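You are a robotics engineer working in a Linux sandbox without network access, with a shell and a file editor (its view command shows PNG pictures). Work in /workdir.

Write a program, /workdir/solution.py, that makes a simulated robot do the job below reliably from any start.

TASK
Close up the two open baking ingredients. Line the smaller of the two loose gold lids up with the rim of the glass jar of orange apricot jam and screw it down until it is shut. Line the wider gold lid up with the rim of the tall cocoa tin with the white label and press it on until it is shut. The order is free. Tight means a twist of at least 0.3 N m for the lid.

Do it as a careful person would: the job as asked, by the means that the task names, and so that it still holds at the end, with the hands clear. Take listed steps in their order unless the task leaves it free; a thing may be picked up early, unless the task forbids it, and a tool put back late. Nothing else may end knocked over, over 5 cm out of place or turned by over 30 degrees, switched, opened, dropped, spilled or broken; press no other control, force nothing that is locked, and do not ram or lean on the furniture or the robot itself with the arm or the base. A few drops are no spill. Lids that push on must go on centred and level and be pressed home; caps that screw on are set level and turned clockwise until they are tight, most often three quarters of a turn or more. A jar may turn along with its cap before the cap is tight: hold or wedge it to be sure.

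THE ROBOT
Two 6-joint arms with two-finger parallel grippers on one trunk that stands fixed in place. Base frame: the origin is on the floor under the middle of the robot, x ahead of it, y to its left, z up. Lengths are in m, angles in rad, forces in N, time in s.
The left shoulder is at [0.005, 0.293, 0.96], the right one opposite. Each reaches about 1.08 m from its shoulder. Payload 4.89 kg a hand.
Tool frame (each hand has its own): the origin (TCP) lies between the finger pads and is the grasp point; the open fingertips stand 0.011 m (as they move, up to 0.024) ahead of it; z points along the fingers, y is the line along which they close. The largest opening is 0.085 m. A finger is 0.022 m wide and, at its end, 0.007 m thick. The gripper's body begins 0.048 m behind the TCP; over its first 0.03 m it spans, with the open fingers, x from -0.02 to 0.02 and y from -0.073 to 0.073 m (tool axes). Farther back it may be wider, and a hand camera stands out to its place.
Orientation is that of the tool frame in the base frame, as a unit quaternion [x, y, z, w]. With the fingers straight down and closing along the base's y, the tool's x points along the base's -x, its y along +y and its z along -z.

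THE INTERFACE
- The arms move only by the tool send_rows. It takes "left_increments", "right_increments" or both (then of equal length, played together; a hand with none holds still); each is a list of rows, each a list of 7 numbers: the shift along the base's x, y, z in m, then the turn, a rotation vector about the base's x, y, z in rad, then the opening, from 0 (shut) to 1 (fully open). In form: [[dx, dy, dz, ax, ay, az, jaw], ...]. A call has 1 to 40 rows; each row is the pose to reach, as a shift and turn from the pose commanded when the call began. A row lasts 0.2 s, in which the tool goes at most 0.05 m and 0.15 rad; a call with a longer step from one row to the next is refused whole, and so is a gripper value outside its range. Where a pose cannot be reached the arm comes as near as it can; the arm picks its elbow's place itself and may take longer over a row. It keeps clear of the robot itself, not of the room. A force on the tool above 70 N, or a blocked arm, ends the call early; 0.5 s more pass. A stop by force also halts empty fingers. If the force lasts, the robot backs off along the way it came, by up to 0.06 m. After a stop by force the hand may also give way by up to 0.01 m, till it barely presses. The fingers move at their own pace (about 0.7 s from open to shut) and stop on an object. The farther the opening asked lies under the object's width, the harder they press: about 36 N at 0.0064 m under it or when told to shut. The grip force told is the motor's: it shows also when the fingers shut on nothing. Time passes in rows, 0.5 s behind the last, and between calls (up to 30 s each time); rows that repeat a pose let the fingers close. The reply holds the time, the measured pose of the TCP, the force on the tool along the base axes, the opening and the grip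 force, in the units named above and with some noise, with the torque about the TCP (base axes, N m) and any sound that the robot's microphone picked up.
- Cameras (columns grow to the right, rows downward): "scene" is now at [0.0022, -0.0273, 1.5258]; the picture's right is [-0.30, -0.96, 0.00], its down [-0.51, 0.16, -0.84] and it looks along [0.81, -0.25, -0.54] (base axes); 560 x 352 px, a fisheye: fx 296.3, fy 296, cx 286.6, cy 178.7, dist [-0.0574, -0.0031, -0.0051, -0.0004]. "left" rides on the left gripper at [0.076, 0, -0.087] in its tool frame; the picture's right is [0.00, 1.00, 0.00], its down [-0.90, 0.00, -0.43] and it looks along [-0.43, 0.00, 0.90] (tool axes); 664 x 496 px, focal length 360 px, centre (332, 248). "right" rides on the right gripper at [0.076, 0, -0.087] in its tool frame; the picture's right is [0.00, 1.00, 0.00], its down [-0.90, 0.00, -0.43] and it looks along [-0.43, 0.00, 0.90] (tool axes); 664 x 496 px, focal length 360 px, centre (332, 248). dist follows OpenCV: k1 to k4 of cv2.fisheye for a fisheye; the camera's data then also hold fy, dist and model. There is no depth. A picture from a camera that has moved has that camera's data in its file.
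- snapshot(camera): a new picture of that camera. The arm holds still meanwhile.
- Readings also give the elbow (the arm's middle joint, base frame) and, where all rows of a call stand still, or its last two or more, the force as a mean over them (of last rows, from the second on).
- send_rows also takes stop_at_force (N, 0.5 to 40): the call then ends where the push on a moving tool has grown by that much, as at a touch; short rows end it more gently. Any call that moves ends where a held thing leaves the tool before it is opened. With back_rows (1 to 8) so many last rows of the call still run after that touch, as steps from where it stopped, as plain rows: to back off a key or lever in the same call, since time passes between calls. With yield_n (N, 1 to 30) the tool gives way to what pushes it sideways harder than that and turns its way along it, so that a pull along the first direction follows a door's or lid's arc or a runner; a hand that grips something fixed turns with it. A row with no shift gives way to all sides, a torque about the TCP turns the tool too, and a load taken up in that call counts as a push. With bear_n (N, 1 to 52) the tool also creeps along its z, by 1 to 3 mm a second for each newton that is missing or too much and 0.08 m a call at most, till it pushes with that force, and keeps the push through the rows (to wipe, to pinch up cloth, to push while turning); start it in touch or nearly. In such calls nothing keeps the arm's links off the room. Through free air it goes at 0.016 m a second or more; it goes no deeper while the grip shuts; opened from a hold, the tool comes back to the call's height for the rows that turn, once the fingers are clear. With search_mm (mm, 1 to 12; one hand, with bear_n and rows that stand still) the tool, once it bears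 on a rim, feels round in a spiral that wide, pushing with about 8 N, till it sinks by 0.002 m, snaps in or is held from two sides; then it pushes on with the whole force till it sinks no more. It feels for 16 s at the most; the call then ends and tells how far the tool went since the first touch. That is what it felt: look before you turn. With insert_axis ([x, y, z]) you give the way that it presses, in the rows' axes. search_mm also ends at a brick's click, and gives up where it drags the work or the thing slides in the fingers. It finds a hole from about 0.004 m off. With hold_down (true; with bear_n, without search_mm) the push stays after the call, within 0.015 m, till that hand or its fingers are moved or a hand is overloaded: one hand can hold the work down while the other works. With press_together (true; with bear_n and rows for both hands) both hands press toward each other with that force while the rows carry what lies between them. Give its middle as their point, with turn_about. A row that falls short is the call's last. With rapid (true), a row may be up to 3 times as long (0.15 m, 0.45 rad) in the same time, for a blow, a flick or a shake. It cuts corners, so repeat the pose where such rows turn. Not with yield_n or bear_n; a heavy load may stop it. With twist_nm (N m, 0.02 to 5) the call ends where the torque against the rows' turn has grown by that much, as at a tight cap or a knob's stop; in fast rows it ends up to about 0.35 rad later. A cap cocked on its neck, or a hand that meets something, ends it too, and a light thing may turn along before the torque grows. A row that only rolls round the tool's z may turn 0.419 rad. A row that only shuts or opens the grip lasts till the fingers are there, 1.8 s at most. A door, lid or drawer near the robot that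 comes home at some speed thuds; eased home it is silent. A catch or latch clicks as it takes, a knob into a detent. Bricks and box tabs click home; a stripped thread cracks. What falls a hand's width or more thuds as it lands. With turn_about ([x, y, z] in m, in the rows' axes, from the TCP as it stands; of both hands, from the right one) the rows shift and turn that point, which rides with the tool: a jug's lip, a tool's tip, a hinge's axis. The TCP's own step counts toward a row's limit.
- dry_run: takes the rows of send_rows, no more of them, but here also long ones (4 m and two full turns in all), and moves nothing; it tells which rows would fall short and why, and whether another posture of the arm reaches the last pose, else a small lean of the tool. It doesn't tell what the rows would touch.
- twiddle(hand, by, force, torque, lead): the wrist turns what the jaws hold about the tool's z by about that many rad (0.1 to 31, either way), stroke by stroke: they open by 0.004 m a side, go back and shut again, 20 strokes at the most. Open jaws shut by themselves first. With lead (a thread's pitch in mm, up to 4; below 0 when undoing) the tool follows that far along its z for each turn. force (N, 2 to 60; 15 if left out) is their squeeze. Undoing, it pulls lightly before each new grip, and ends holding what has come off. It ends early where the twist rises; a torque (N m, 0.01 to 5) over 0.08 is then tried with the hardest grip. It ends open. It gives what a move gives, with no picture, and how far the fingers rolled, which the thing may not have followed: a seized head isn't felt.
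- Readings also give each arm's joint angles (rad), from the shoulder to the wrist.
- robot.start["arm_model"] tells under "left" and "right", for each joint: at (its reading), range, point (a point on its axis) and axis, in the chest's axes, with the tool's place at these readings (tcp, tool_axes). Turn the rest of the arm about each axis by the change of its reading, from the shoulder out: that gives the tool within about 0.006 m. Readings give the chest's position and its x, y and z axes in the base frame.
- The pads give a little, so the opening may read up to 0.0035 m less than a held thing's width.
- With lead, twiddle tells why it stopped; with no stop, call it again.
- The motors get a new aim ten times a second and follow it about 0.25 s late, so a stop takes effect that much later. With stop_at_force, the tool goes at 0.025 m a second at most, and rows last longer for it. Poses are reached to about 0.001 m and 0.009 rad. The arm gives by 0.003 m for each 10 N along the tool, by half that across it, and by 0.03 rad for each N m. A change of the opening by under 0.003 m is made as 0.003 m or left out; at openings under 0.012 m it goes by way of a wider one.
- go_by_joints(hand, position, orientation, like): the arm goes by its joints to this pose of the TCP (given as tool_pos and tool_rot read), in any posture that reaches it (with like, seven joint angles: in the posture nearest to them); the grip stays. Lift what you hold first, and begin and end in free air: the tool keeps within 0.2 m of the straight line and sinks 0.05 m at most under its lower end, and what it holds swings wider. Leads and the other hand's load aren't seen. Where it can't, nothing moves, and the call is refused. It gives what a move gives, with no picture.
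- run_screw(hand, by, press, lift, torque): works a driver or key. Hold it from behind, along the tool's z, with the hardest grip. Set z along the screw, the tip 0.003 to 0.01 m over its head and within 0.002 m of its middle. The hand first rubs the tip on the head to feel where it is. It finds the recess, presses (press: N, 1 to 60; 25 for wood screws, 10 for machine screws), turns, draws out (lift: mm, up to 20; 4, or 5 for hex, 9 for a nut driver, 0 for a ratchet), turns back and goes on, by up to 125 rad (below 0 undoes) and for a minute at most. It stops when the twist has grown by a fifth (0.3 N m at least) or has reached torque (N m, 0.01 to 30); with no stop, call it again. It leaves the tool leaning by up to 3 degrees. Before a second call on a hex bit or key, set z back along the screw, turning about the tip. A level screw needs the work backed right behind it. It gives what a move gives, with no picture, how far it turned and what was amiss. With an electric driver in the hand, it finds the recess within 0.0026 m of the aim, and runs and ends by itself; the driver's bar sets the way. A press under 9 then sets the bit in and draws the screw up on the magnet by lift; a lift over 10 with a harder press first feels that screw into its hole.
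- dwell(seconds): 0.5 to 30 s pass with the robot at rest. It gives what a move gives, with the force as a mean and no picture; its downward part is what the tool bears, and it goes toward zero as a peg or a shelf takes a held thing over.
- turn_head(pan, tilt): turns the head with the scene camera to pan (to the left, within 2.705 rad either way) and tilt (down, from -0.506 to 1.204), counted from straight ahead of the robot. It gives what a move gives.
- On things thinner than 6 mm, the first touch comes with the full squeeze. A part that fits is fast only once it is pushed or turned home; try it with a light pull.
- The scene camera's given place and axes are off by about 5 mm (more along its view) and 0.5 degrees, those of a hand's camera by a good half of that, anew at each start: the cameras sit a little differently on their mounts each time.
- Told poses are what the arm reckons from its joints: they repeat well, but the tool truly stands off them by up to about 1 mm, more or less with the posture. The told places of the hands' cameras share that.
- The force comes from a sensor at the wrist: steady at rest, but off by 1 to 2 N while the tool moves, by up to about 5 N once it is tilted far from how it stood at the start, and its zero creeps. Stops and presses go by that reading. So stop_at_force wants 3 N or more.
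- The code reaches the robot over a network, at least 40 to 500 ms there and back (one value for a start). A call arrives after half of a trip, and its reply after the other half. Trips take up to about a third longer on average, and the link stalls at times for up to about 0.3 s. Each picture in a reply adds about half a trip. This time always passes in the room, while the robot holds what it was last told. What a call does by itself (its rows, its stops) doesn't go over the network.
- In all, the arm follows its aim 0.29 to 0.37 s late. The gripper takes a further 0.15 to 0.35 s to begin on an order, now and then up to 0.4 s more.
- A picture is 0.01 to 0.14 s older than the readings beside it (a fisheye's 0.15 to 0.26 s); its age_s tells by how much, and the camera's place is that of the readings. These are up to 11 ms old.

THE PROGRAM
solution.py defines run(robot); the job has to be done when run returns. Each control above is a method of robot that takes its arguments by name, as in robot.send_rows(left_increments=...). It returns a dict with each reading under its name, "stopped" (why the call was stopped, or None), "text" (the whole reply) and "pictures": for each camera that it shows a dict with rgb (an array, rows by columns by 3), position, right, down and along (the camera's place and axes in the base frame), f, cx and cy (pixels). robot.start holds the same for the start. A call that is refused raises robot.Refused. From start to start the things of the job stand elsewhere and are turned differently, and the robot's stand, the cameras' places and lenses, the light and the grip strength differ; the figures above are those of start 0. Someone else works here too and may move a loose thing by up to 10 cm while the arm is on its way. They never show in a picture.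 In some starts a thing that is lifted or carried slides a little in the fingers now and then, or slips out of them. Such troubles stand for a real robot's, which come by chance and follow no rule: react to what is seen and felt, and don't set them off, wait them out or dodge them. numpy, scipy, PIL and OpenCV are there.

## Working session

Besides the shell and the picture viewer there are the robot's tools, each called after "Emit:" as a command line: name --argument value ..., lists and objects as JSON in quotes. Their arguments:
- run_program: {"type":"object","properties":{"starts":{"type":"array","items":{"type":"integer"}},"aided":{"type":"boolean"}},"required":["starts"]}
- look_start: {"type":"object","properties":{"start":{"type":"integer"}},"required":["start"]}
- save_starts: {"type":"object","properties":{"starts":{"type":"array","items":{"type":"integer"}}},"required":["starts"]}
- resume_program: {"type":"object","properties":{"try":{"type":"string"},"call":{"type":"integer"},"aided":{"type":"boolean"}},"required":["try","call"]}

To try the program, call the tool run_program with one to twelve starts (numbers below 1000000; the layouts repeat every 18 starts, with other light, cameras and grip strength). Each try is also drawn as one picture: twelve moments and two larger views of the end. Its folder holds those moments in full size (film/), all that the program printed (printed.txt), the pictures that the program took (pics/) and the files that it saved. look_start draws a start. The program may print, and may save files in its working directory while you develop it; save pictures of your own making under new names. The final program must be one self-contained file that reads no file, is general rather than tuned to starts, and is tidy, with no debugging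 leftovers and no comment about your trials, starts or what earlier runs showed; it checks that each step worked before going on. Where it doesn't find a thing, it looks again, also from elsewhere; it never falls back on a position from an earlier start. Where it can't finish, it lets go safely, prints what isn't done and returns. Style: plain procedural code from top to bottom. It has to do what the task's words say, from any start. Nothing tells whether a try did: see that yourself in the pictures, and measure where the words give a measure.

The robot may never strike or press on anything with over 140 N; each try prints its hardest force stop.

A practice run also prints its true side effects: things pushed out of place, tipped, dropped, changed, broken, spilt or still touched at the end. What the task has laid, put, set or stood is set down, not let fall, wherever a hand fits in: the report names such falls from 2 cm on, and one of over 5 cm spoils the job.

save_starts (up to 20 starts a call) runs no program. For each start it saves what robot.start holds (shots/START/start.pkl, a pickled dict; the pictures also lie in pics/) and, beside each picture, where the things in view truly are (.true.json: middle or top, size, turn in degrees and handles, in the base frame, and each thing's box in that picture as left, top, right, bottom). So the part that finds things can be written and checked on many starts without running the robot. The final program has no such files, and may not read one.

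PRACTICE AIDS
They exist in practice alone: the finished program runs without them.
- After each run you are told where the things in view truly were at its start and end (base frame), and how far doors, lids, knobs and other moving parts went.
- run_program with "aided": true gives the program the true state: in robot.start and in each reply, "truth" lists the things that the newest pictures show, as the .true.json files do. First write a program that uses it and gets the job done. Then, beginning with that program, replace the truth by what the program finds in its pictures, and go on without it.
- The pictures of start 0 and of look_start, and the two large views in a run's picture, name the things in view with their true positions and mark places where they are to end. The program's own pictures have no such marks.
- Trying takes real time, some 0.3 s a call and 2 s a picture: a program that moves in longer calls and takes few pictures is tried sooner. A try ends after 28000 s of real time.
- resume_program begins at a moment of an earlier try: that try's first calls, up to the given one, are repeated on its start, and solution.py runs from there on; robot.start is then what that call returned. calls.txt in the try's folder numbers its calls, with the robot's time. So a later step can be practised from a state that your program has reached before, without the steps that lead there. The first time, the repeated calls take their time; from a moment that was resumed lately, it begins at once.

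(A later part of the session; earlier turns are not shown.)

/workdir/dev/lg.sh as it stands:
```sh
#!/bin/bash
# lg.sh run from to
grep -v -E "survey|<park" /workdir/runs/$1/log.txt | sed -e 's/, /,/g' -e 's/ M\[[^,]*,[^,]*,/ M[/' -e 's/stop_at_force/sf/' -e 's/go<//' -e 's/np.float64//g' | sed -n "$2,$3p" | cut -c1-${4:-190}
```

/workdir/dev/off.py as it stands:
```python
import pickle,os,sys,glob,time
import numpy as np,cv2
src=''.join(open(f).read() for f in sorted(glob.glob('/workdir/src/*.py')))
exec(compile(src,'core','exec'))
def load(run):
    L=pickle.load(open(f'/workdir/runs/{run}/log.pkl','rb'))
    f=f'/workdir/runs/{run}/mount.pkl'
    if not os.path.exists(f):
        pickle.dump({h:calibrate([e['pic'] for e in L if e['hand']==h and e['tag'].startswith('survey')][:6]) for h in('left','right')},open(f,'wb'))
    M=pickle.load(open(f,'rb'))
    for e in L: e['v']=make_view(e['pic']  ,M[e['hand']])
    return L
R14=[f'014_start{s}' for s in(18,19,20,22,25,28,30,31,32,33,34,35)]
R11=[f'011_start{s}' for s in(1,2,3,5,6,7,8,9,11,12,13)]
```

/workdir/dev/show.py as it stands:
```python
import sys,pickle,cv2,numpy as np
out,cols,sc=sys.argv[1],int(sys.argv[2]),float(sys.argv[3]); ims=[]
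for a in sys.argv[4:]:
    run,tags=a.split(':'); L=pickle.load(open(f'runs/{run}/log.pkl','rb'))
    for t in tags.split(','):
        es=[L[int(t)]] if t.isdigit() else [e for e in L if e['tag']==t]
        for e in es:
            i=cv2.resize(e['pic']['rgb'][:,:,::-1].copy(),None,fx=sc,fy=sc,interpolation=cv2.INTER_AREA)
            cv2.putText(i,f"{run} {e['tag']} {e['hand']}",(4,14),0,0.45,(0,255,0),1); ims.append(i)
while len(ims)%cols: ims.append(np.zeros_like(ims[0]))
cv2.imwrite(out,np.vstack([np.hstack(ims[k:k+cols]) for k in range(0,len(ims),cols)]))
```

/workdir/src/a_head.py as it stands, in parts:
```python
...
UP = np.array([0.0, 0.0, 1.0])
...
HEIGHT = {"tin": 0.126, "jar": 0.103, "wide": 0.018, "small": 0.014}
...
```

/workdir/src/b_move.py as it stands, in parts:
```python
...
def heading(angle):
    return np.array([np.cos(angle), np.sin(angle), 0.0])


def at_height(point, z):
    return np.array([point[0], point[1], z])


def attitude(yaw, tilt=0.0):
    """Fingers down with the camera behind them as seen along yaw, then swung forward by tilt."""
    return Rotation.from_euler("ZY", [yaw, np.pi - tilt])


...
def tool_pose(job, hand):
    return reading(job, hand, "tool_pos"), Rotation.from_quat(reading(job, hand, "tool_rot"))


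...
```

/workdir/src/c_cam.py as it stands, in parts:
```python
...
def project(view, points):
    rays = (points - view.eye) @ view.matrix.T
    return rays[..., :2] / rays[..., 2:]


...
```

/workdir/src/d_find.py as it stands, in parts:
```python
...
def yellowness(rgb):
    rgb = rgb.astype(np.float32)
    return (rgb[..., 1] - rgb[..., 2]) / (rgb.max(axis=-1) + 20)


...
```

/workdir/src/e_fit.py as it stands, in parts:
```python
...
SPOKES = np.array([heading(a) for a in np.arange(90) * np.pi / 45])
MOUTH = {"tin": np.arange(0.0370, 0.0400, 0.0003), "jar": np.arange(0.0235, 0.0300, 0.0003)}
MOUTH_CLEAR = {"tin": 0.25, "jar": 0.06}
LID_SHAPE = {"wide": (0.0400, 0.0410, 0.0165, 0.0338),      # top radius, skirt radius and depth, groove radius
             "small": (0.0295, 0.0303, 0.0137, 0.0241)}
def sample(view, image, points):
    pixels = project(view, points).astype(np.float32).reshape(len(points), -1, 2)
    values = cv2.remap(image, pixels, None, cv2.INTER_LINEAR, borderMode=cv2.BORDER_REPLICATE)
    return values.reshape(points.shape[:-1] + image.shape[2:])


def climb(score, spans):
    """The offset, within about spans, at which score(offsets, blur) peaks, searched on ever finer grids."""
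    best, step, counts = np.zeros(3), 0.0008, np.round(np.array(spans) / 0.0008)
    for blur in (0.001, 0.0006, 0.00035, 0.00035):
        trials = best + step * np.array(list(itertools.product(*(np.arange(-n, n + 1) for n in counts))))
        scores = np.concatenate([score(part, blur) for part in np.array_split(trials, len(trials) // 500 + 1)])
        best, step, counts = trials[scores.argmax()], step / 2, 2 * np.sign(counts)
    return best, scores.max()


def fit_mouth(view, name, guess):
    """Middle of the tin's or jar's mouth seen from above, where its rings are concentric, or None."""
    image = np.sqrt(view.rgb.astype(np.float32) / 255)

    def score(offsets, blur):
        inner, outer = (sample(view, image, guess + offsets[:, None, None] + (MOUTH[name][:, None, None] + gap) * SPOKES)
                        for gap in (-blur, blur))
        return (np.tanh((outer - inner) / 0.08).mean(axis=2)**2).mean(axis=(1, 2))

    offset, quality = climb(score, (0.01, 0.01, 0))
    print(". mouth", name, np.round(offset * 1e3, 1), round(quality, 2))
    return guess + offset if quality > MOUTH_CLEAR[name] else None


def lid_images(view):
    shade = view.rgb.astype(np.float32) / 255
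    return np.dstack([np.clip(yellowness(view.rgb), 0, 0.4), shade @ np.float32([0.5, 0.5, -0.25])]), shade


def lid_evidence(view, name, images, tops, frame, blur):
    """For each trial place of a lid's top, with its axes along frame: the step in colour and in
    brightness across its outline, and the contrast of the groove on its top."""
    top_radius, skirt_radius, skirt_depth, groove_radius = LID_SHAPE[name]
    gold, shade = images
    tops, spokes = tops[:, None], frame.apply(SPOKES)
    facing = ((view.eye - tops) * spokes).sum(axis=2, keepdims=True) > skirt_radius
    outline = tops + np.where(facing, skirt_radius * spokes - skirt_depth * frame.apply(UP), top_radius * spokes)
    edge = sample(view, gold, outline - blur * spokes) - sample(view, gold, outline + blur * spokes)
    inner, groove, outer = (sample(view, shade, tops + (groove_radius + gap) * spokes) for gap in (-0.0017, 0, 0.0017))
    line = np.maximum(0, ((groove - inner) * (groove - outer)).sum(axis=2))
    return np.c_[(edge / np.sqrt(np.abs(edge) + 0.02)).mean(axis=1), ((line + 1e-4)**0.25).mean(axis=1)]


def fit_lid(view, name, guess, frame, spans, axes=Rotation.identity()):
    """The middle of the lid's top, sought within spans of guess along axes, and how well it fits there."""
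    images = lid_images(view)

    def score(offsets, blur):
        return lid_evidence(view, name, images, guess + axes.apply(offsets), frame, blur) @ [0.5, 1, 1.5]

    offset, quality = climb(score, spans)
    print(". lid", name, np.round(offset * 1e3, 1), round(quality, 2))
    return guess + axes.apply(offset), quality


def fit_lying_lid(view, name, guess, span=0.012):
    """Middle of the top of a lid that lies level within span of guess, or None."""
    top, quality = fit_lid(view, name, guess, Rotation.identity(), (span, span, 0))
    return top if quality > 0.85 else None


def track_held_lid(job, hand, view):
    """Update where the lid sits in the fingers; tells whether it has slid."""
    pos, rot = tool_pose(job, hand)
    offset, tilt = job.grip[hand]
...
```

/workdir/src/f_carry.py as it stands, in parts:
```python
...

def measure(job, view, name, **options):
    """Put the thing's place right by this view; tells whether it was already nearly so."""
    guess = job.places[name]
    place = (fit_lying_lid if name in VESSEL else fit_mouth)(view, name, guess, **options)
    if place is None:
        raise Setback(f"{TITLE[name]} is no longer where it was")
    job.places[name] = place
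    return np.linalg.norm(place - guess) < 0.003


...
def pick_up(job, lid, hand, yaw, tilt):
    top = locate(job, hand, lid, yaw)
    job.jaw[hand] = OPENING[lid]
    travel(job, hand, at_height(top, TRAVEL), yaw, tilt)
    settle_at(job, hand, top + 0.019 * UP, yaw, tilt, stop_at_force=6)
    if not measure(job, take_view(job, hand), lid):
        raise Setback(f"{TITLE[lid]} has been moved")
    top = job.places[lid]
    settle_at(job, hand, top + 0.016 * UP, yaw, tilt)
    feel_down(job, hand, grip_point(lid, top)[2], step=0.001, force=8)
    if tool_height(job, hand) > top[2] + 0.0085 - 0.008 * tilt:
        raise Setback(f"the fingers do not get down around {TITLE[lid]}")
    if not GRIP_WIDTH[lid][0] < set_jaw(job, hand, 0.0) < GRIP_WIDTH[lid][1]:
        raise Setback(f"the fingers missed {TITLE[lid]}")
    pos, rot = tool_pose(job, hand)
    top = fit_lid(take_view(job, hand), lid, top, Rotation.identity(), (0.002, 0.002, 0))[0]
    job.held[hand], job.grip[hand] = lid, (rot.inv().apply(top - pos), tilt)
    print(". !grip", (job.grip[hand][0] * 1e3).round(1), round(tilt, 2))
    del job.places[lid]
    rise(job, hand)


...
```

```bash
cd /workdir; grep "^. fit" runs/019_start1/log.txt | head -5; dev/lg.sh 019_start12 1 2000 200 | grep -v "^. find" | awk '/plan/{c++} c==2' | sed -n 9,42p; echo; dev/lg.sh 019_start5 1 2000 200 | grep -v "^. find" | awk '/plan/{c++} c==1' | sed -n 10,42p
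```

```text
. fit 20 left hand would fall short: row 1, 2, 3, 4, 5, 6 (row 1: the arm would meet the other arm; short by 0.135 m and 0.209 rad; no clear posture reaches th
. fit 15 left hand would fall short: row 1, 2, 3 (row 1: the arm would meet the other arm; short by 0.135 m and 0.209 rad; another posture of the arm reaches t
. fit 10 left hand would fall short: row 1, 2 (row 1: the arm would meet the other arm; short by 0.126 m and 0.192 rad; another posture of the arm reaches the 
. fit 5 left hand would fall short: row 1, 2 (row 1: the arm would meet the other arm; short by 0.111 m and 0.175 rad; another posture of the arm reaches the 
. fit 20 left hand would fall short: row 1, 2, 3, 4, 5, 6 (row 1: the arm would meet the other arm; short by 0.126 m and 0.192 rad; no clear posture reaches th
. lid small [-0.2 -0.1  0. ] 1.28
#94 t223.5 settle_at<pick_up<fetch<put_on<close_ r  p[0.6695,-0.0906,0.93] F[0.0,0.2,0.3] M[0.0] w0.0773/0.1 
#95 t226.9 go_level<feel_down<pick_up<fetch<put_ r sf=8 p[0.6697,-0.0909,0.9198] F[-0.4,0.1,0.5] M[-0.01] w0.0773/0.0 
#96 t229.0 set_jaw<pick_up<fetch<put_on<close_jar r  p[0.6697,-0.0908,0.9199] F[0.0,0.1,0.4] M[-0.01] w0.0603/42.2 
#97 pic33 pick_up<fetch<put_on<close_jar ('small',0.67,-0.091,0.907,0) ('jar',0.684,-0.411,0.951,0)
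. lid small [-0.2 -0.6  0. ] 1.26
. !grip [-0.3  0.3  5.9] 0.0
#98 t232.5 go_level<rise<pick_up<fetch<put_on<cl r  p[0.6694,-0.0903,1.08] F[-0.3,-0.3,-0.2] M[-0.04] w0.0603/42.5 
#99 t235.5 settle_at<travel<look_down_on<locate< r  p[0.6278,-0.3699,1.1113] F[0.4,0.8,0.3] M[-0.04] w0.0603/42.4 
#100 pic34 look_down_on<locate<put_on<clo ('small',0.629,-0.371,1.099,4) ('jar',0.684,-0.411,0.951,0)
. mouth jar [-0.2  1.1  0. ] 0.16
#101 pic35 put_on<close_jar ('small',0.629,-0.371,1.099,4) ('jar',0.684,-0.411,0.951,0)
. lid small [-0.1  0.1  0. ] 0.85
. lid small [ 0.   0.2 -0.2] 0.85
#102 t238.6 settle_at<travel<seat_lid<put_on<clos r  p[0.6837,-0.4114,1.0802] F[-0.2,0.1,0.2] M[0.0] w0.0603/42.4 
#103 t241.7 settle_at<seat_lid<put_on<close_jar r sf=6 p[0.6842,-0.4114,1.0315] F[0.1,-0.4,0.7] M[-0.01] w0.0599/41.0 
#104 t245.1 go_level<feel_down<seat_lid<put_on<cl r sf=4 p[0.6838,-0.4111,1.0111] F[-1.2,0.5,0.5] M[0.0] w0.0599/41.6 ['stopped in row 13 (right hand): the force on the tool changed by as much as was 
#105 t247.1 bear_down<seat_lid<put_on<close_jar r bear_n=7 p[0.6836,-0.411,1.0109] F[-2.3,0.9,6.2] M[-0.01] w0.0599/41.8 
#106 t248.5 go_level<ease_off<bear_down<seat_lid< r  p[0.6837,-0.4108,1.0108] F[-0.2,0.3,0.5] M[0.01] w0.0599/41.9 
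#107 pic36 seat_lid<put_on<close_jar ('small',0.683,-0.411,1.003,0) ('jar',0.683,-0.411,0.952,0)
. lid small [2.2 0.  0. ] 0.5
. lid small [-4.8  1.3 -0.4] 0.85
#108 t251.3 go_level<seat_lid<put_on<close_jar r  p[0.6839,-0.4116,1.0322] F[0.3,-0.1,-0.3] M[-0.02] w0.0599/41.2 
#109 t252.7 settle_at<seat_lid<put_on<close_jar r sf=6 p[0.6887,-0.4141,1.0318] F[-0.9,0.1,-0.2] M[-0.02] w0.0599/41.4 
#110 t255.7 go_level<feel_down<seat_lid<put_on<cl r sf=4 p[0.689,-0.4134,1.0182] F[-0.1,0.1,1.0] M[-0.01] w0.0599/41.4 ['stopped in row 11 (right hand): the force on the tool changed by as much as was
#111 t257.6 bear_down<seat_lid<put_on<close_jar r bear_n=7 p[0.689,-0.4134,1.0181] F[-0.8,-0.4,6.6] M[-0.03] w0.0599/41.5 
#112 t259.0 go_level<ease_off<bear_down<seat_lid< r  p[0.6889,-0.4136,1.0192] F[-0.2,-0.4,0.2] M[-0.02] w0.0599/41.7 
#113 pic37 seat_lid<put_on<close_jar ('small',0.689,-0.413,1.011,0) ('jar',0.682,-0.411,0.951,0)
. lid small [ 0.4 -0.7  0. ] 0.86
. lid small [ 14.9   0.8 -12.3] 0.87
. !seated 0 2.6 [0.6 0.1]
#114 t261.6 set_jaw<let_close_jar r  p[0.689,-0.4136,1.0193] F[-0.7,-0.1,0.3] M[-0.02] w0.077/0.1 
#115 t264.9 go_level<let_go<close_jar r  p[0.6887,-0.4135,1.0491] F[0.1,-0.1,-0.6] M[-0.04] w0.077/0.1 
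#116 t266.5 go_level<rise<let_go<close_jar r  p[0.6885,-0.4137,1.0799] F[0.0,0.0,0.4] M[-0.04] w0.077/0.0 

#33 t76.1 settle_at<pick_up<fetch<put_on<close_ r  p[0.6794,0.08,0.9344] F[0.1,0.4,0.1] M[0.01] w0.0853/0.0 
#34 t80.4 go_level<feel_down<pick_up<fetch<put_ r sf=8 p[0.6794,0.0801,0.9225] F[-0.3,0.3,0.7] M[0.0] w0.0857/0.4 ['stopped in row 18 (right hand): the force on the tool changed by as much as was aske
#35 t82.2 set_jaw<pick_up<fetch<put_on<close_tin r  p[0.6797,0.08,0.9251] F[-0.3,-0.7,5.8] M[0.02] w0.0835/43.2 
#36 pic14 pick_up<fetch<put_on<close_tin ('wide',0.68,0.08,0.91,1) ('tin',0.78,-0.03,0.963,0)
. lid wide [-0.1  0.2  0. ] 1.35
. !grip [-0.7 -0.1  7.1] 0.0
#37 t85.0 go_level<rise<pick_up<fetch<put_on<cl r  p[0.6792,0.08,1.077] F[0.9,-0.2,-1.6] M[-0.01] w0.0835/42.0 
#38 t86.8 settle_at<travel<look_down_on<locate< r  p[0.7105,-0.0223,1.1349] F[1.0,0.8,-0.5] M[-0.01] w0.0835/42.0 
#39 pic15 look_down_on<locate<put_on<clo ('wide',0.711,-0.022,1.12,4) ('tin',0.78,-0.03,0.963,0)
. mouth tin [-0.7  0.3  0. ] 0.61
#40 pic16 put_on<close_tin ('wide',0.711,-0.022,1.12,4) ('tin',0.78,-0.03,0.963,0)
. lid wide [-0.5  0.1  0. ] 1.19
. lid wide [-0.4  0.  -0.2] 1.2
#41 t89.3 settle_at<travel<seat_lid<put_on<clos r  p[0.7794,-0.0301,1.0796] F[0.6,0.6,-0.8] M[-0.01] w0.0835/42.3 
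#42 t91.1 settle_at<seat_lid<put_on<close_tin r sf=6 p[0.7795,-0.0301,1.0587] F[0.6,-0.1,-0.3] M[0.01] w0.0835/42.1 
#43 t94.8 go_level<feel_down<seat_lid<put_on<cl r sf=4 p[0.7803,-0.0298,1.0375] F[0.0,0.1,1.6] M[0.01] w0.0835/42.3 ['stopped in row 15 (right hand): the force on the tool changed by as much as was as
#44 t96.5 bear_down<seat_lid<put_on<close_tin r bear_n=7 p[0.7801,-0.0298,1.0367] F[0.0,0.3,7.2] M[0.01] w0.0835/42.6 
#45 t97.7 go_level<ease_off<bear_down<seat_lid< r  p[0.7802,-0.0299,1.0375] F[0.8,0.4,2.6] M[0.0] w0.0835/42.5 
#46 pic17 seat_lid<put_on<close_tin ('wide',0.78,-0.03,1.022,2) ('tin',0.78,-0.03,0.963,0)
. lid wide [0.1 0.1 0. ] 1.29
. lid wide [0.1 0.1 0. ] 1.29
. !seated 0 -1.4 [0.2 0.1]
#47 t100.7 bear_down<close_tin r bear_n=30 p[0.7799,-0.0301,1.0353] F[-2.4,-1.5,29.7] M[-0.01] w0.0835/42.6 ['heard: snap']
#48 t101.9 go_level<ease_off<bear_down<close_tin r  p[0.7805,-0.0292,1.0369] F[0.1,2.4,1.8] M[0.01] w0.0835/42.5 
#49 t103.3 set_jaw<let_close_tin r  p[0.7796,-0.03,1.0356] F[0.4,0.0,0.3] M[0.0] w0.0853/0.1 
#50 t106.5 go_level<let_go<close_tin r  p[0.78,-0.0298,1.0659] F[0.3,0.9,-0.4] M[-0.02] w0.0853/0.1 
#51 t107.7 go_level<rise<let_go<close_tin r  p[0.7804,-0.0299,1.0799] F[0.6,0.5,0.5] M[-0.02] w0.0853/0.2 
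#52 t109.3 settle_at<travel<look_down_on<locate< r  p[0.7094,-0.0217,1.1397] F[-0.2,0.3,-0.5] M[-0.01] w0.0853/0.0 
#53 pic18 look_down_on<locate<press_on<c ('wide',0.78,-0.034,1.02,0) ('tin',0.78,-0.034,0.963,0)
. lid wide [-0.5 -3.8  0. ] 1.17
#54 t110.7 settle_at<travel<look_down_on<locate< r  p[0.7086,-0.0254,1.1395] F[0.3,-0.1,0.2] M[-0.01] w0.0853/0.0 
#55 pic19 look_down_on<locate<press_on<c ('wide',0.78,-0.034,1.02,0) ('tin',0.78,-0.034,0.963,0)
. lid wide [-0.1  0.   0. ] 1.15
```

```bash
cd /workdir; dev/lg.sh 019_start12 1 2000 200 | awk '/plan/{c++} c==2' | sed -n 43,62p; python dev/show.py dev/m.png 3 0.7 019_start12:33,35,36,37,38,51
```

```text
#117 t272.1 settle_at<travel<look_down_on<locate< r  p[0.7522,-0.4148,1.1183] F[-0.3,0.1,0.0] M[-0.03] w0.077/0.1 
#118 pic38 look_down_on<locate<close_jar ('small',0.799,-0.453,0.907,180) ('jar',0.682,-0.411,0.951,0)
. lid small [-1.3 -1.6  0. ] 0.81
setback: the small lid is no longer where it was
. find wide 0.018 [ 0.682 -0.411] 0.49
. find wide 0.13 [ 0.756 -0.036] 0.62
. find wide 0.137 [ 0.754 -0.037] 0.52
. find wide 0.144 [ 0.754 -0.039] 0.43
. find small 0.014 [ 0.794 -0.453] 0.7
. find jar 0.068 [ 0.684 -0.413] 0.62
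```

View /workdir/dev/m.png

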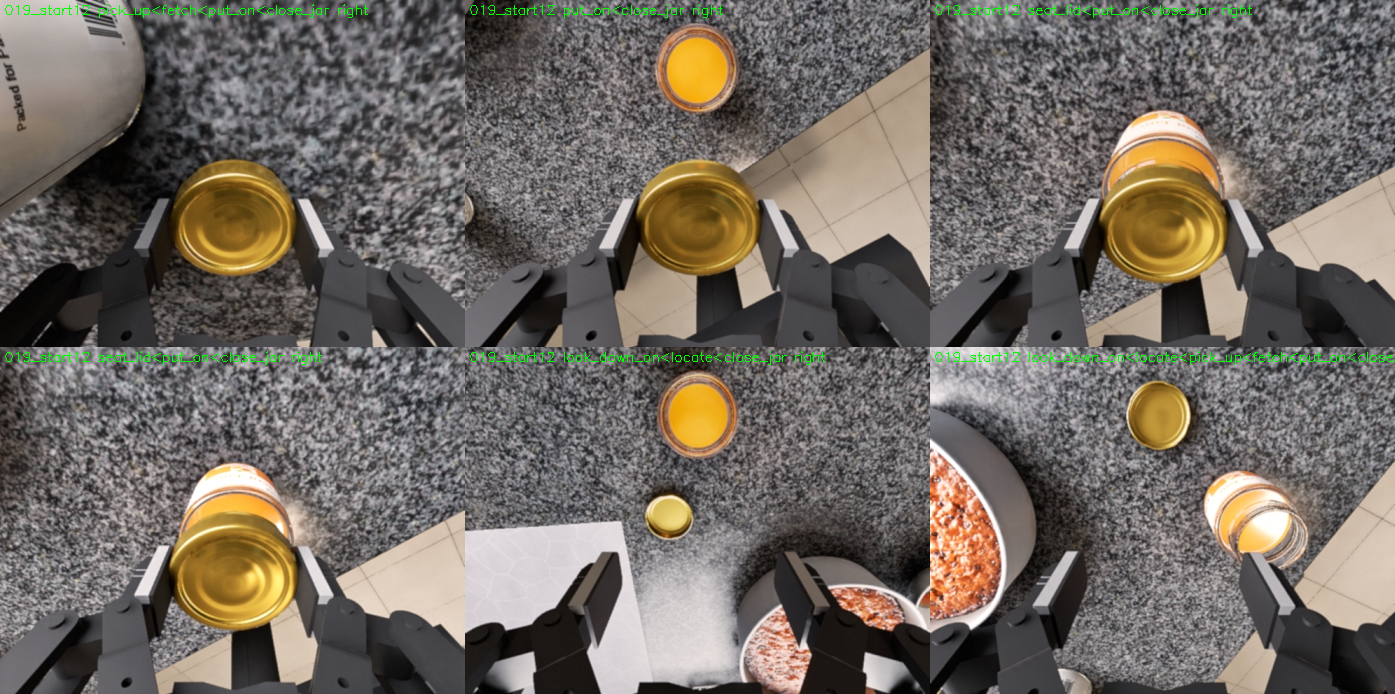

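```bash
cd /workdir; cat > dev/t17.py <<'EOF'
exec(open('/workdir/dev/off.py').read())
import io,contextlib
np.set_printoptions(suppress=True,linewidth=200)
def cases():
    C=[]
    for run in R11+['015_start0','015_start1']+[f'019_start{s}' for s in(0,1,5,8,10,12)]:
        L=load(run); ref={}
        for k,e in enumerate(L):
            if e['width'] is None or e['tag'].startswith(('survey','screw')): continue
            n='wide' if 0.079<e['width']<0.0849 else 'small' if 0.057<e['width']<0.063 else None
            if not n or n not in e['truth']: continue
            rot=Rotation.from_quat(e['rot']); t=rot.inv().apply(np.array(e['truth'][n]['centre'])-e['tcp'])
            if np.abs(t).max()>0.03: continue
            if e['truth'][n]['centre'][2]<0.912 or n not in ref: ref[n]=-np.arcsin(rot.apply([1,0,0])[2]) if e['truth'][n]['centre'][2]<0.912 else 0
            if run[:3]=='015' and abs(e['truth'][n].get('tilt',0))>5: pass
            frame=rot*attitude(0,ref[n]).inv()
            C.append((run,k,n,e,np.array(e['truth'][n]['centre'])+frame.apply(UP)*HEIGHT[n]/2,frame,rot))
    return C
def feats(v,n,tops,frame,blur):
    R,Rb,H,gr=LID_SHAPE[n]
    rgb=v.rgb.astype(np.float32)/255; y=np.clip(yellowness(v.rgb),0,.4); lum=rgb@np.float32([.5,.5,-.25])
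    gold=np.maximum(np.clip(yellowness(v.rgb)/.3,0,1),np.clip((rgb[...,1]-.9)/.08,0,1)).astype(np.float32)
    im=np.dstack([y,lum,gold]); sq=np.sqrt(rgb)
    tops,sp=tops[:,None],frame.apply(SPOKES)
    facing=((v.eye-tops)*sp).sum(2,keepdims=True)>Rb
    ol=tops+np.where(facing,Rb*sp-H*frame.apply(UP),R*sp)
    soft=lambda e:e/np.sqrt(np.abs(e)+.02)
    edge=soft(sample(v,im,ol-blur*sp)-sample(v,im,ol+blur*sp)).mean(1)
    d=np.linalg.norm(sample(v,sq,ol-blur*sp)-sample(v,sq,ol+blur*sp),axis=2); anyedge=np.tanh(d/.15).mean(1)
    def line(r,w,img):
        a,b,c=(sample(v,img,tops+(r+g)*sp) for g in(-w,0,w))
        return (np.maximum(0,((b-a)*(b-c)).sum(2))+1e-4)**.25
    groove=line(gr,.0017,rgb).mean(1); groove2=line(gr,.0017,sq).mean(1)
    near=(line(R-.0006,.002,rgb)*facing[...,0]).mean(1)
    band=soft(sample(v,gold,ol-(blur+.001)*sp)-sample(v,gold,ol+(blur+.001)*sp)).mean(1)
    yb=(sample(v,y,ol-blur*sp)-sample(v,y,ol+blur*sp)).mean(1)
    return np.c_[edge,anyedge,groove,groove2,near,band,yb]
if __name__=='__main__':
    G=np.array(list(itertools.product(np.arange(-12,13)*.0008,[-.0008,0,.0008],np.arange(-15,16)*.0008)))
    D=[]
    for run,k,n,e,top,frame,rot in cases():
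        if run=='019_start8' and 0: continue
        D.append((run,k,n,e['tag'][:12],np.array([feats(e['v'],n,top+rot.apply(G),frame,b) for b in(.0005,)])[0].astype(np.float32)))
    pickle.dump((G,D),open('/workdir/dev/feat.pkl','wb')); print(len(D))
EOF
time python dev/t17.py
cat > dev/t18.py <<'EOF'
import pickle,numpy as np
from scipy.optimize import minimize
from scipy.special import logsumexp
np.set_printoptions(suppress=True,linewidth=200)
G,D=pickle.load(open('/workdir/dev/feat.pkl','rb'))
u=np.array([-.63,0,.77]); along=G@u; perp=G@np.array([.77,0,.63])
pos=(np.abs(along)<.0022)&(np.abs(perp)<.0014); neg=(np.abs(along)>.005)|(np.abs(perp)>.0026)
F=np.array([d[4] for d in D]); N=np.array([d[2] for d in D])
names='ystep lum gstep any groove groove2 near band ylin'.split()
def margins(w,F): s=F@w; return s[:,pos].max(1)-s[:,neg].max(1), s[:,pos].max(1)
def rep(w,label):
    for n in('small','wide'):
        m,q=margins(w,F[N==n]); print(label,n,'margin',np.sort(m)[:6].round(2),'med',np.median(m).round(2),'q',q.min().round(2),np.median(q).round(2),[(D[i][0],D[i][1]) for i in np.flatnonzero(N==n)[np.argsort(m)[:2]]])
rep(np.array([.5,1,0,0,1.5,0,0,0,0]),'old')
for use in([0,1,2,3,4,5,6,7,8],[0,1,3,4,6],[0,2,3,4,6],[0,3,4,6],[0,3,5,6],[0,1,4,6],[0,3,4]):
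    def loss(p):
        w=np.zeros(9); w[use]=p; w=w/np.abs(w).sum()*3
        return logsumexp(-margins(w,F)[0]*15)
    r=minimize(loss,np.ones(len(use)),method='Nelder-Mead',options=dict(maxfev=400)); w=np.zeros(9); w[use]=r.x; w=w/np.abs(w).sum()*3
    print({names[i]:round(w[i],2) for i in use}); rep(w,'  ')
EOF
time python dev/t18.py
```

```text
191
old small margin [-0.36 -0.25 -0.17 -0.14 -0.13 -0.12] med 0.22 q 0.73 1.14 [('011_start1', 21), ('011_start3', 25)]
old wide margin [-0.06  0.16  0.19  0.24  0.24  0.26] med 0.62 q 0.95 1.49 [('011_start12', 33), ('019_start1', 19)]
{'ystep': np.float64(0.14), 'lum': np.float64(0.15), 'gstep': np.float64(-0.04), 'any': np.float64(0.7), 'groove': np.float64(0.27), 'groove2': np.float64(0.09), 'near': np.float64(1.17), 'band': np.float64(0.41), 'ylin': np.float64(-0.03)}
   small margin [-0.08 -0.08  0.02  0.02  0.02  0.06] med 0.25 q 0.86 1.34 [('011_start3', 25), ('011_start1', 21)]
   wide margin [0.04 0.14 0.18 0.2  0.21 0.21] med 0.38 q 1.06 1.4 [('011_start12', 33), ('011_start13', 14)]
{'ystep': np.float64(0.28), 'lum': np.float64(0.19), 'any': np.float64(1.12), 'groove': np.float64(0.62), 'near': np.float64(0.8)}
   small margin [-0.13 -0.09 -0.08 -0.05 -0.05  0.02] med 0.31 q 0.95 1.54 [('011_start1', 21), ('011_start1', 23)]
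   wide margin [-0.01  0.13  0.21  0.21  0.21  0.24] med 0.42 q 1.24 1.64 [('011_start12', 33), ('019_start12', 17)]
{'ystep': np.float64(0.17), 'gstep': np.float64(0.14), 'any': np.float64(1.05), 'groove': np.float64(0.54), 'near': np.float64(1.1)}
   small margin [-0.12 -0.08 -0.07 -0.07 -0.03  0.  ] med 0.31 q 0.9 1.51 [('011_start1', 21), ('011_start3', 25)]
   wide margin [-0.    0.14  0.16  0.17  0.21  0.21] med 0.39 q 1.17 1.57 [('011_start12', 33), ('019_start12', 17)]
{'ystep': np.float64(0.2), 'any': np.float64(1.11), 'groove': np.float64(0.64), 'near': np.float64(1.05)}
   small margin [-0.12 -0.08 -0.07 -0.06 -0.05 -0.  ] med 0.3 q 0.94 1.54 [('011_start1', 21), ('011_start1', 23)]
   wide margin [-0.    0.13  0.15  0.18  0.18  0.2 ] med 0.38 q 1.23 1.61 [('011_start12', 33), ('019_start12', 17)]
{'ystep': np.float64(0.27), 'any': np.float64(1.11), 'groove2': np.float64(0.8), 'near': np.float64(0.83)}
   small margin [-0.11 -0.08 -0.06 -0.06 -0.04  0.01] med 0.31 q 0.95 1.56 [('011_start1', 21), ('011_start1', 23)]
   wide margin [0.02 0.14 0.17 0.18 0.19 0.25] med 0.41 q 1.24 1.65 [('011_start12', 33), ('019_start12', 17)]
{'ystep': np.float64(0.62), 'lum': np.float64(0.42), 'groove': np.float64(0.51), 'near': np.float64(1.45)}
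   small margin [-0.2  -0.13 -0.11 -0.08 -0.05 -0.04] med 0.15 q 0.36 0.8 [('011_start1', 21), ('011_start3', 25)]
   wide margin [-0.06  0.08  0.09  0.13  0.15  0.15] med 0.3 q 0.56 0.88 [('011_start12', 33), ('019_start12', 17)]
{'ystep': np.float64(0.27), 'any': np.float64(1.92), 'groove': np.float64(0.82)}
   small margin [-0.15 -0.14 -0.13 -0.06  0.01  0.03] med 0.38 q 1.46 2.14 [('011_start1', 21), ('019_start0', 35)]
   wide margin [-0.02  0.16  0.19  0.2   0.2   0.23] med 0.52 q 1.84 2.3 [('011_start12', 33), ('011_start13', 14)]
real	1m0.777s
user	1m7.262s
sys	0m3.207s

real	0m33.988s
user	0m33.946s
sys	0m0.204s
```

```bash
cd /workdir; cat > dev/t19.py <<'EOF'
import pickle,numpy as np
np.set_printoptions(suppress=True,linewidth=200)
G,D=pickle.load(open('/workdir/dev/feat.pkl','rb'))
along=G@np.array([-.63,0,.77]); perp=G@np.array([.77,0,.63])
F=np.array([d[4] for d in D]); N=np.array([d[2] for d in D])
for w in([.5,1,0,0,1.5,0,0,0,0],[.3,.2,0,1.1,.6,0,.8,0,0],[.5,.3,0,1,1,0,1,0,0],[.5,0,0,1,1,0,1,0,0],[0,0,0,1,.7,0,1,.4,0]):
  S=F@np.array(w); b=S.argmax(1); print(w)
  for n in('small','wide'):
    I=np.flatnonzero(N==n); bad=[i for i in I if abs(perp[b[i]])>.002 or abs(along[b[i]])>.0035]
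    def gain(i,c):
        near=(np.abs(G[:,0]-c[0])<.0017)&(np.abs(G[:,2]-c[1])<.0005); return S[i].max()-S[i][near].max()
    g0=np.array([gain(i,(0,0)) for i in I]); gs=[np.sort([gain(i,c) for i in I])[:3].round(2) for c in((0,.0048),(0,-.0048),(.004,0),(-.0032,.004))]
    print('  ',n,len(I),'perp',perp[b[I]].std().round(4),'along',along[b[I]].mean().round(4),along[b[I]].std().round(4),'bad',[(D[i][0][-7:],D[i][1],*(G[b[i]][[0,2]]*1e3).round().tolist()) for i in bad][:7],len(bad),'\n      nogain',np.sort(g0)[-6:].round(2),'slide',*gs,'q',S[I].max(1).min().round(2))
EOF
python dev/t19.py
```

```text
[0.5, 1, 0, 0, 1.5, 0, 0, 0, 0]
   small 106 perp 0.0008 along -0.0001 0.0028 bad [('_start1', 21, -2.0, -1.0), ('_start3', 25, 2.0, -5.0), ('_start3', 26, -1.0, -2.0), ('_start5', 22, 3.0, -6.0), ('_start9', 25, 7.0, -8.0), ('_start0', 31, -2.0, 5.0), ('_start0', 35, -3.0, 6.0)] 13 
      nogain [0.27 0.31 0.31 0.35 0.36 0.73] slide [0.15 0.16 0.16] [0.14 0.14 0.15] [0.14 0.14 0.16] [0.   0.   0.01] q 0.76
   wide 85 perp 0.0006 along -0.0001 0.0009 bad [('start12', 33, 2.0, -4.0)] 1 
      nogain [0.19 0.2  0.22 0.23 0.25 0.34] slide [0.34 0.39 0.43] [0.3  0.37 0.38] [0.17 0.27 0.29] [0.24 0.26 0.26] q 0.95
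[0.3, 0.2, 0, 1.1, 0.6, 0, 0.8, 0, 0]
   small 106 perp 0.0007 along 0.0007 0.0016 bad [('_start1', 21, -2.0, -2.0), ('_start3', 25, 4.0, -6.0), ('_start5', 20, -10.0, 9.0), ('_start0', 35, -2.0, 4.0)] 4 
      nogain [0.21 0.23 0.29 0.42 0.44 0.45] slide [0.18 0.2  0.22] [0.15 0.16 0.16] [0.06 0.15 0.18] [0.  0.1 0.1] q 1.2
   wide 85 perp 0.0007 along 0.0003 0.0009 bad [('start12', 33, 2.0, -4.0)] 1 
      nogain [0.19 0.2  0.21 0.22 0.27 0.33] slide [0.03 0.25 0.29] [0.36 0.37 0.42] [0.11 0.27 0.29] [0.16 0.27 0.29] q 1.26
[0.5, 0.3, 0, 1, 1, 0, 1, 0, 0]
   small 106 perp 0.0007 along 0.0005 0.0011 bad [('_start1', 21, -2.0, -2.0), ('_start3', 25, 3.0, -5.0), ('_start3', 26, -1.0, -2.0), ('_start0', 35, -2.0, 3.0)] 4 
      nogain [0.24 0.3  0.31 0.48 0.52 0.67] slide [0.27 0.28 0.28] [0.14 0.16 0.19] [0.14 0.21 0.22] [0.01 0.1  0.12] q 1.38
   wide 85 perp 0.0006 along 0.0002 0.0009 bad [('start12', 33, 2.0, -4.0)] 1 
      nogain [0.22 0.22 0.25 0.26 0.3  0.33] slide [0.15 0.38 0.44] [0.36 0.46 0.49] [0.1  0.34 0.38] [0.18 0.35 0.4 ] q 1.5
[0.5, 0, 0, 1, 1, 0, 1, 0, 0]
   small 106 perp 0.0007 along 0.0005 0.0011 bad [('_start1', 21, -2.0, -2.0), ('_start3', 25, 2.0, -6.0), ('_start3', 26, -1.0, -2.0), ('_start0', 35, -3.0, 4.0)] 4 
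      nogain [0.25 0.27 0.28 0.45 0.5  0.63] slide [0.22 0.26 0.27] [0.13 0.14 0.18] [0.12 0.18 0.2 ] [0.   0.12 0.12] q 1.34
   wide 85 perp 0.0007 along 0.0002 0.0009 bad [('start12', 33, 2.0, -4.0)] 1 
      nogain [0.19 0.2  0.22 0.24 0.26 0.28] slide [0.15 0.37 0.38] [0.36 0.44 0.45] [0.1  0.31 0.33] [0.12 0.34 0.37] q 1.47
[0, 0, 0, 1, 0.7, 0, 1, 0.4, 0]
   small 106 perp 0.0007 along 0.0006 0.001 bad [('_start1', 21, -2.0, -2.0), ('_start3', 25, 3.0, -5.0), ('_start0', 35, -2.0, 3.0)] 3 
      nogain [0.2  0.21 0.31 0.4  0.41 0.48] slide [0.25 0.28 0.29] [0.11 0.22 0.23] [0.13 0.24 0.28] [0.03 0.09 0.12] q 1.33
   wide 85 perp 0.0006 along 0.0004 0.0009 bad [('start12', 33, 2.0, -4.0)] 1 
      nogain [0.18 0.2  0.21 0.22 0.23 0.31] slide [0.19 0.28 0.36] [0.41 0.44 0.46] [0.18 0.27 0.27] [0.17 0.33 0.36] q 1.45
```

```bash
cd /workdir; cp src/e_fit.py dev/e_fit_old.py; python - <<'EOF'
p='src/e_fit.py'; s=open(p).read()
i=s.index('def lid_images')
s=s[:i]+'''def lid_images(view):
    """Where the picture is gold or glaring, and its colours in two gradations."""
    shade = view.rgb.astype(np.float32) / 255
    return np.clip(np.maximum(yellowness(view.rgb) / 0.3, (shade[..., 1] - 0.9) / 0.08), 0, 1), shade, np.sqrt(shade)


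def line_contrast(view, shade, points, across):
    before, line, after = (sample(view, shade, points + side * across) for side in (-1, 0, 1))
    return (np.maximum(0, ((line - before) * (line - after)).sum(axis=2)) + 1e-4)**0.25


def lid_evidence(view, name, images, tops, frame, blur):
    """For each trial place of a lid's top, with its axes along frame: how the gold ends at its outline,
    how sharp that outline is, and the contrast of its groove and of its near edge."""
    top_radius, skirt_radius, skirt_depth, groove_radius = LID_SHAPE[name]
    gold, shade, tone = images
    tops, spokes = tops[:, None], frame.apply(SPOKES)
    near = ((view.eye - tops) * spokes).sum(axis=2) > skirt_radius
    outline = tops + np.where(near[..., None], skirt_radius * spokes - skirt_depth * frame.apply(UP), top_radius * spokes)
    ending, edge = (sample(view, image, outline - gap * spokes) - sample(view, image, outline + gap * spokes)
                    for image, gap in ((gold, blur + 0.001), (tone, blur)))
    return np.mean([ending / np.sqrt(np.abs(ending) + 0.02), np.tanh(np.linalg.norm(edge, axis=2) / 0.15),
                    line_contrast(view, shade, tops + groove_radius * spokes, 0.0017 * spokes),
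                    line_contrast(view, shade, tops + (top_radius - 0.0006) * spokes, 0.002 * spokes) * near], axis=2).T


def fit_lid(view, name, guess, frame, spans, axes=LEVEL):
    """The middle of the lid's top, sought within spans of guess along axes, how well it fits and how gold it is."""
    images = lid_images(view)

    def evidence(offsets, blur):
        return lid_evidence(view, name, images, guess + axes.apply(offsets), frame, blur)

    offset, quality = climb(lambda offsets, blur: evidence(offsets, blur) @ [0.4, 1, 0.7, 1], spans)
    print(". lid", name, np.round(offset * 1e3, 1), round(quality, 2), evidence(offset[None], 0.0005)[0].round(2))
    return guess + axes.apply(offset), quality, evidence(offset[None], 0.0005)[0, 0]


def fit_lying_lid(view, name, guess):
    """Middle of the top of a lid that lies level near guess, or None."""
    top, _, gold = fit_lid(view, name, guess, LEVEL, (0.012, 0.012, 0))
    return top if gold > 0.35 else None


def track_held_lid(job, hand, view):
    """Tell whether the held lid has slid in the fingers, and if so note where it sits now."""
    pos, rot = tool_pose(job, hand)
    offset, tilt = job.grip[hand]
    known = (view, job.held[hand], pos + rot.apply(offset), rot * attitude(0.0, tilt).inv())
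    _, stayed, _ = fit_lid(*known, (0.001, 0.001, 0), rot)
    top, moved, _ = fit_lid(*known, (0.014, 0.001, 0.022), rot)
    seen = rot.inv().apply(top - pos)
    slid = moved > stayed + 0.12 and np.linalg.norm(seen - offset) > 0.0025
    if slid:
        job.grip[hand] = seen, tilt
    return slid


'''
s=s.replace("for blur in (0.001, 0.0006, 0.00035, 0.00035):","for blur in (0.0007, 0.0005, 0.0004, 0.0004):")
s=s.replace('MOUTH = {','LEVEL = Rotation.identity()\nMOUTH = {',1)
open(p,'w').write(s)
p='src/f_carry.py'; s=open(p).read()
s=s.replace("Rotation.identity()","LEVEL").replace("def measure(job, view, name, **options)","def measure(job, view, name)").replace("(view, name, guess, **options)","(view, name, guess)")
open(p,'w').write(s)
EOF
cat > dev/t16.py <<'EOF'
exec(open('/workdir/dev/off.py').read())
import io,contextlib
rng=np.random.default_rng(0); np.set_printoptions(suppress=True,linewidth=200)
S={}
def add(k,v): S.setdefault(k,[]).append(v)
I=LEVEL
with contextlib.redirect_stdout(io.StringIO()):
  for run in R14+R11+[f'019_start{s}' for s in(0,1,5,8,10)]:
    got={}
    for e in load(run):
        for n in('wide','small'):
            if n not in e['truth']: continue
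            c=np.array(e['truth'][n]['centre'])+UP*HEIGHT[n]/2; px=project(e['v'],c)
            if c[2]<.93: c[2]=.9+HEIGHT[n]
            kind='top' if (e['tag']=='over' or e['tag'].startswith('look_down_on<locate')) and abs(px[0]-332)<30 and 50<px[1]<150 else 'low' if e['tag']==n+'_low' or (e['tag'].startswith('pick_up') and abs(e['tcp'][2]-c[2]-.019)<.001 and abs(px[0]-332)<30) else None
            if not kind: continue
            if c[2]>.93: kind+='on'
            p,q,g=fit_lid(e['v'],n,c+np.r_[rng.uniform(-.005,.005,2),0],I,(.012,.012,0)); add((n,kind,'true'),(q,g,np.linalg.norm(p-c)*1e3))
            key=(n,e['hand'],c[2]>.93,round(c[0],2))
            if key in got: add((n,kind,'again'),[np.linalg.norm(p-got[key])*1e3])
            got[key]=p
            for d in(0.02,0.035,0.06):
                p,q,g=fit_lid(e['v'],n,c+d*heading(rng.uniform(0,7)),I,(.012,.012,0)); add((n,kind,'false'),(q,g if np.linalg.norm(p-c)>.004 else 0))
        if e['tag']=='over' and 'jar' in e['truth']:
            c=at_height(e['truth']['jar']['centre'],1.01); px=project(e['v'],c)
            if abs(px[0]-332)<30 and 50<px[1]<150: add('openjar',fit_lid(e['v'],'small',c,I,(.012,.012,0))[1:])
for k,v in S.items(): print(k,len(v),np.round([np.min(v,0),np.median(v,0),np.max(v,0)],2).T.tolist())
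EOF
python dev/t16.py
```

```text
openjar 24 [[1.12, 1.22, 1.38], [0.41, 0.54, 0.63]]
('small', 'top', 'true') 32 [[1.54, 1.65, 1.73], [0.72, 0.87, 0.96], [0.13, 0.8, 1.79]]
('small', 'top', 'false') 96 [[0.57, 0.8, 1.54], [-0.07, 0.0, 0.32]]
('small', 'top', 'again') 14 [[0.11, 0.47, 0.9]]
('wide', 'top', 'true') 30 [[1.47, 1.69, 1.84], [0.68, 0.85, 0.98], [0.3, 0.91, 2.08]]
('wide', 'top', 'false') 90 [[0.48, 0.73, 1.37], [-0.07, 0.01, 0.35]]
('wide', 'top', 'again') 13 [[0.12, 0.54, 1.27]]
('wide', 'low', 'true') 18 [[1.65, 1.86, 2.05], [0.72, 0.91, 0.98], [0.11, 0.9, 1.96]]
('wide', 'low', 'false') 54 [[0.39, 0.69, 1.07], [-0.04, 0.05, 0.28]]
('small', 'low', 'true') 17 [[1.58, 1.86, 1.99], [0.81, 0.92, 0.98], [0.34, 0.92, 2.34]]
('small', 'low', 'false') 51 [[0.52, 0.77, 1.41], [-0.04, 0.04, 0.37]]
('wide', 'low', 'again') 6 [[0.07, 0.56, 2.43]]
('wide', 'topon', 'true') 6 [[1.59, 1.7, 1.78], [0.79, 0.86, 0.96], [0.16, 1.44, 1.89]]
('wide', 'topon', 'false') 18 [[0.49, 0.72, 1.23], [-0.05, 0.02, 0.18]]
('small', 'low', 'again') 6 [[0.05, 0.43, 1.09]]
('small', 'topon', 'true') 8 [[1.41, 1.6, 1.62], [0.69, 0.77, 0.95], [0.24, 1.25, 2.03]]
('small', 'topon', 'false') 24 [[0.61, 0.9, 1.14], [-0.05, 0.01, 0.29]]
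('small', 'topon', 'again') 3 [[0.1, 0.18, 0.77]]
('wide', 'topon', 'again') 1 [[0.04, 0.04, 0.04]]
```

```bash
cd /workdir; cat > dev/t20.py <<'EOF'
__name__='x'
exec(open('/workdir/dev/t17.py').read())
G=np.array(list(itertools.product(np.arange(-13,14)*.0002,np.arange(-13,14)*.0002,[0])))
D={}
for run in R14+R11+[f'019_start{s}' for s in(0,1,5,8,10)]:
    for e in load(run):
        for n in('wide','small'):
            if n not in e['truth']: continue
            c=at_height(e['truth'][n]['centre'],.9+HEIGHT[n]); px=project(e['v'],c)
            if e['truth'][n]['centre'][2]>.912 or (e['width'] or 1)<.07 or 0.079<e['width']<0.0849: continue
            kind='top' if (e['tag']=='over' or e['tag'].startswith('look_down_on<locate')) and abs(px[0]-332)<30 and 50<px[1]<150 else 'low' if e['tag'] in(n+'_low',n+'_mid',n+'_high') or (e['tag'].startswith('pick_up') and abs(e['tcp'][2]-c[2]-.019)<.001 and abs(px[0]-332)<30) else None
            if kind: D.setdefault((run[:3],run,n,e['hand'],tuple(c.round(3))),[]).append(feats(e['v'],n,c+G,LEVEL,.0004))
for w in([.5,1,0,0,1.5,0,0,0,0],[0,0,0,1,.7,0,1,.4,0],[0,0,0,1,1.5,0,1,.4,0],[0,0,.5,.5,1.5,0,1,0,0],[0,0,.5,1,1.5,0,1,0,0],[.5,.5,0,1,1.5,0,1,0,0],[0,0,0,0,1,0,0,0,0],[0,0,1,0,0,0,0,0,0],[0,0,0,1,0,0,0,0,0],[0,0,.4,1,2,0,1.5,0,0]):
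    R={}
    for k,fs in D.items():
        P=np.array([G[(f@np.array(w)).argmax()] for f in fs])
        R.setdefault((k[0],k[2]),[]).extend(np.linalg.norm(P[1:]-P[0],axis=1)*1e3)
    print(w,{k:(round(np.mean(v),2),round(np.max(v),1)) for k,v in R.items() if len(v)}.values())
print(R.keys())
EOF
python dev/t20.py | sed 's/np.float64//g'
```

```text
[0.5, 1, 0, 0, 1.5, 0, 0, 0, 0] dict_values([((0.49), (0.7)), ((0.68), (1.2)), ((0.44), (0.8)), ((0.45), (0.8)), ((0.43), (0.8)), ((0.38), (0.9))])
[0, 0, 0, 1, 0.7, 0, 1, 0.4, 0] dict_values([((0.55), (1.0)), ((0.68), (1.3)), ((0.42), (0.9)), ((0.34), (0.6)), ((0.46), (1.0)), ((0.46), (1.1))])
[0, 0, 0, 1, 1.5, 0, 1, 0.4, 0] dict_values([((0.5), (0.7)), ((0.69), (1.3)), ((0.43), (0.9)), ((0.35), (0.6)), ((0.43), (1.0)), ((0.47), (1.1))])
[0, 0, 0.5, 0.5, 1.5, 0, 1, 0, 0] dict_values([((0.52), (0.8)), ((0.64), (1.3)), ((0.41), (0.9)), ((0.31), (0.6)), ((0.43), (0.8)), ((0.54), (1.3))])
[0, 0, 0.5, 1, 1.5, 0, 1, 0, 0] dict_values([((0.48), (0.8)), ((0.64), (1.3)), ((0.45), (0.9)), ((0.32), (0.6)), ((0.39), (0.8)), ((0.52), (1.3))])
[0.5, 0.5, 0, 1, 1.5, 0, 1, 0, 0] dict_values([((0.46), (0.6)), ((0.65), (1.2)), ((0.43), (0.9)), ((0.31), (0.6)), ((0.43), (0.8)), ((0.47), (1.1))])
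[0, 0, 0, 0, 1, 0, 0, 0, 0] dict_values([((0.5), (0.9)), ((0.67), (1.3)), ((0.45), (1.1)), ((0.45), (0.8)), ((0.4), (0.7)), ((0.46), (1.3))])
[0, 0, 1, 0, 0, 0, 0, 0, 0] dict_values([((0.52), (1.1)), ((0.84), (1.8)), ((0.72), (1.4)), ((0.65), (2.1)), ((1.15), (2.0)), ((0.85), (1.8))])
[0, 0, 0, 1, 0, 0, 0, 0, 0] dict_values([((0.48), (0.8)), ((0.7), (1.2)), ((0.4), (0.9)), ((0.51), (1.1)), ((0.5), (0.8)), ((0.42), (1.1))])
[0, 0, 0.4, 1, 2, 0, 1.5, 0, 0] dict_values([((0.51), (0.8)), ((0.61), (1.3)), ((0.4), (0.9)), ((0.31), (0.6)), ((0.39), (0.8)), ((0.47), (1.1))])
dict_keys([('014', 'small'), ('014', 'wide'), ('011', 'wide'), ('011', 'small'), ('019', 'wide'), ('019', 'small')])
```

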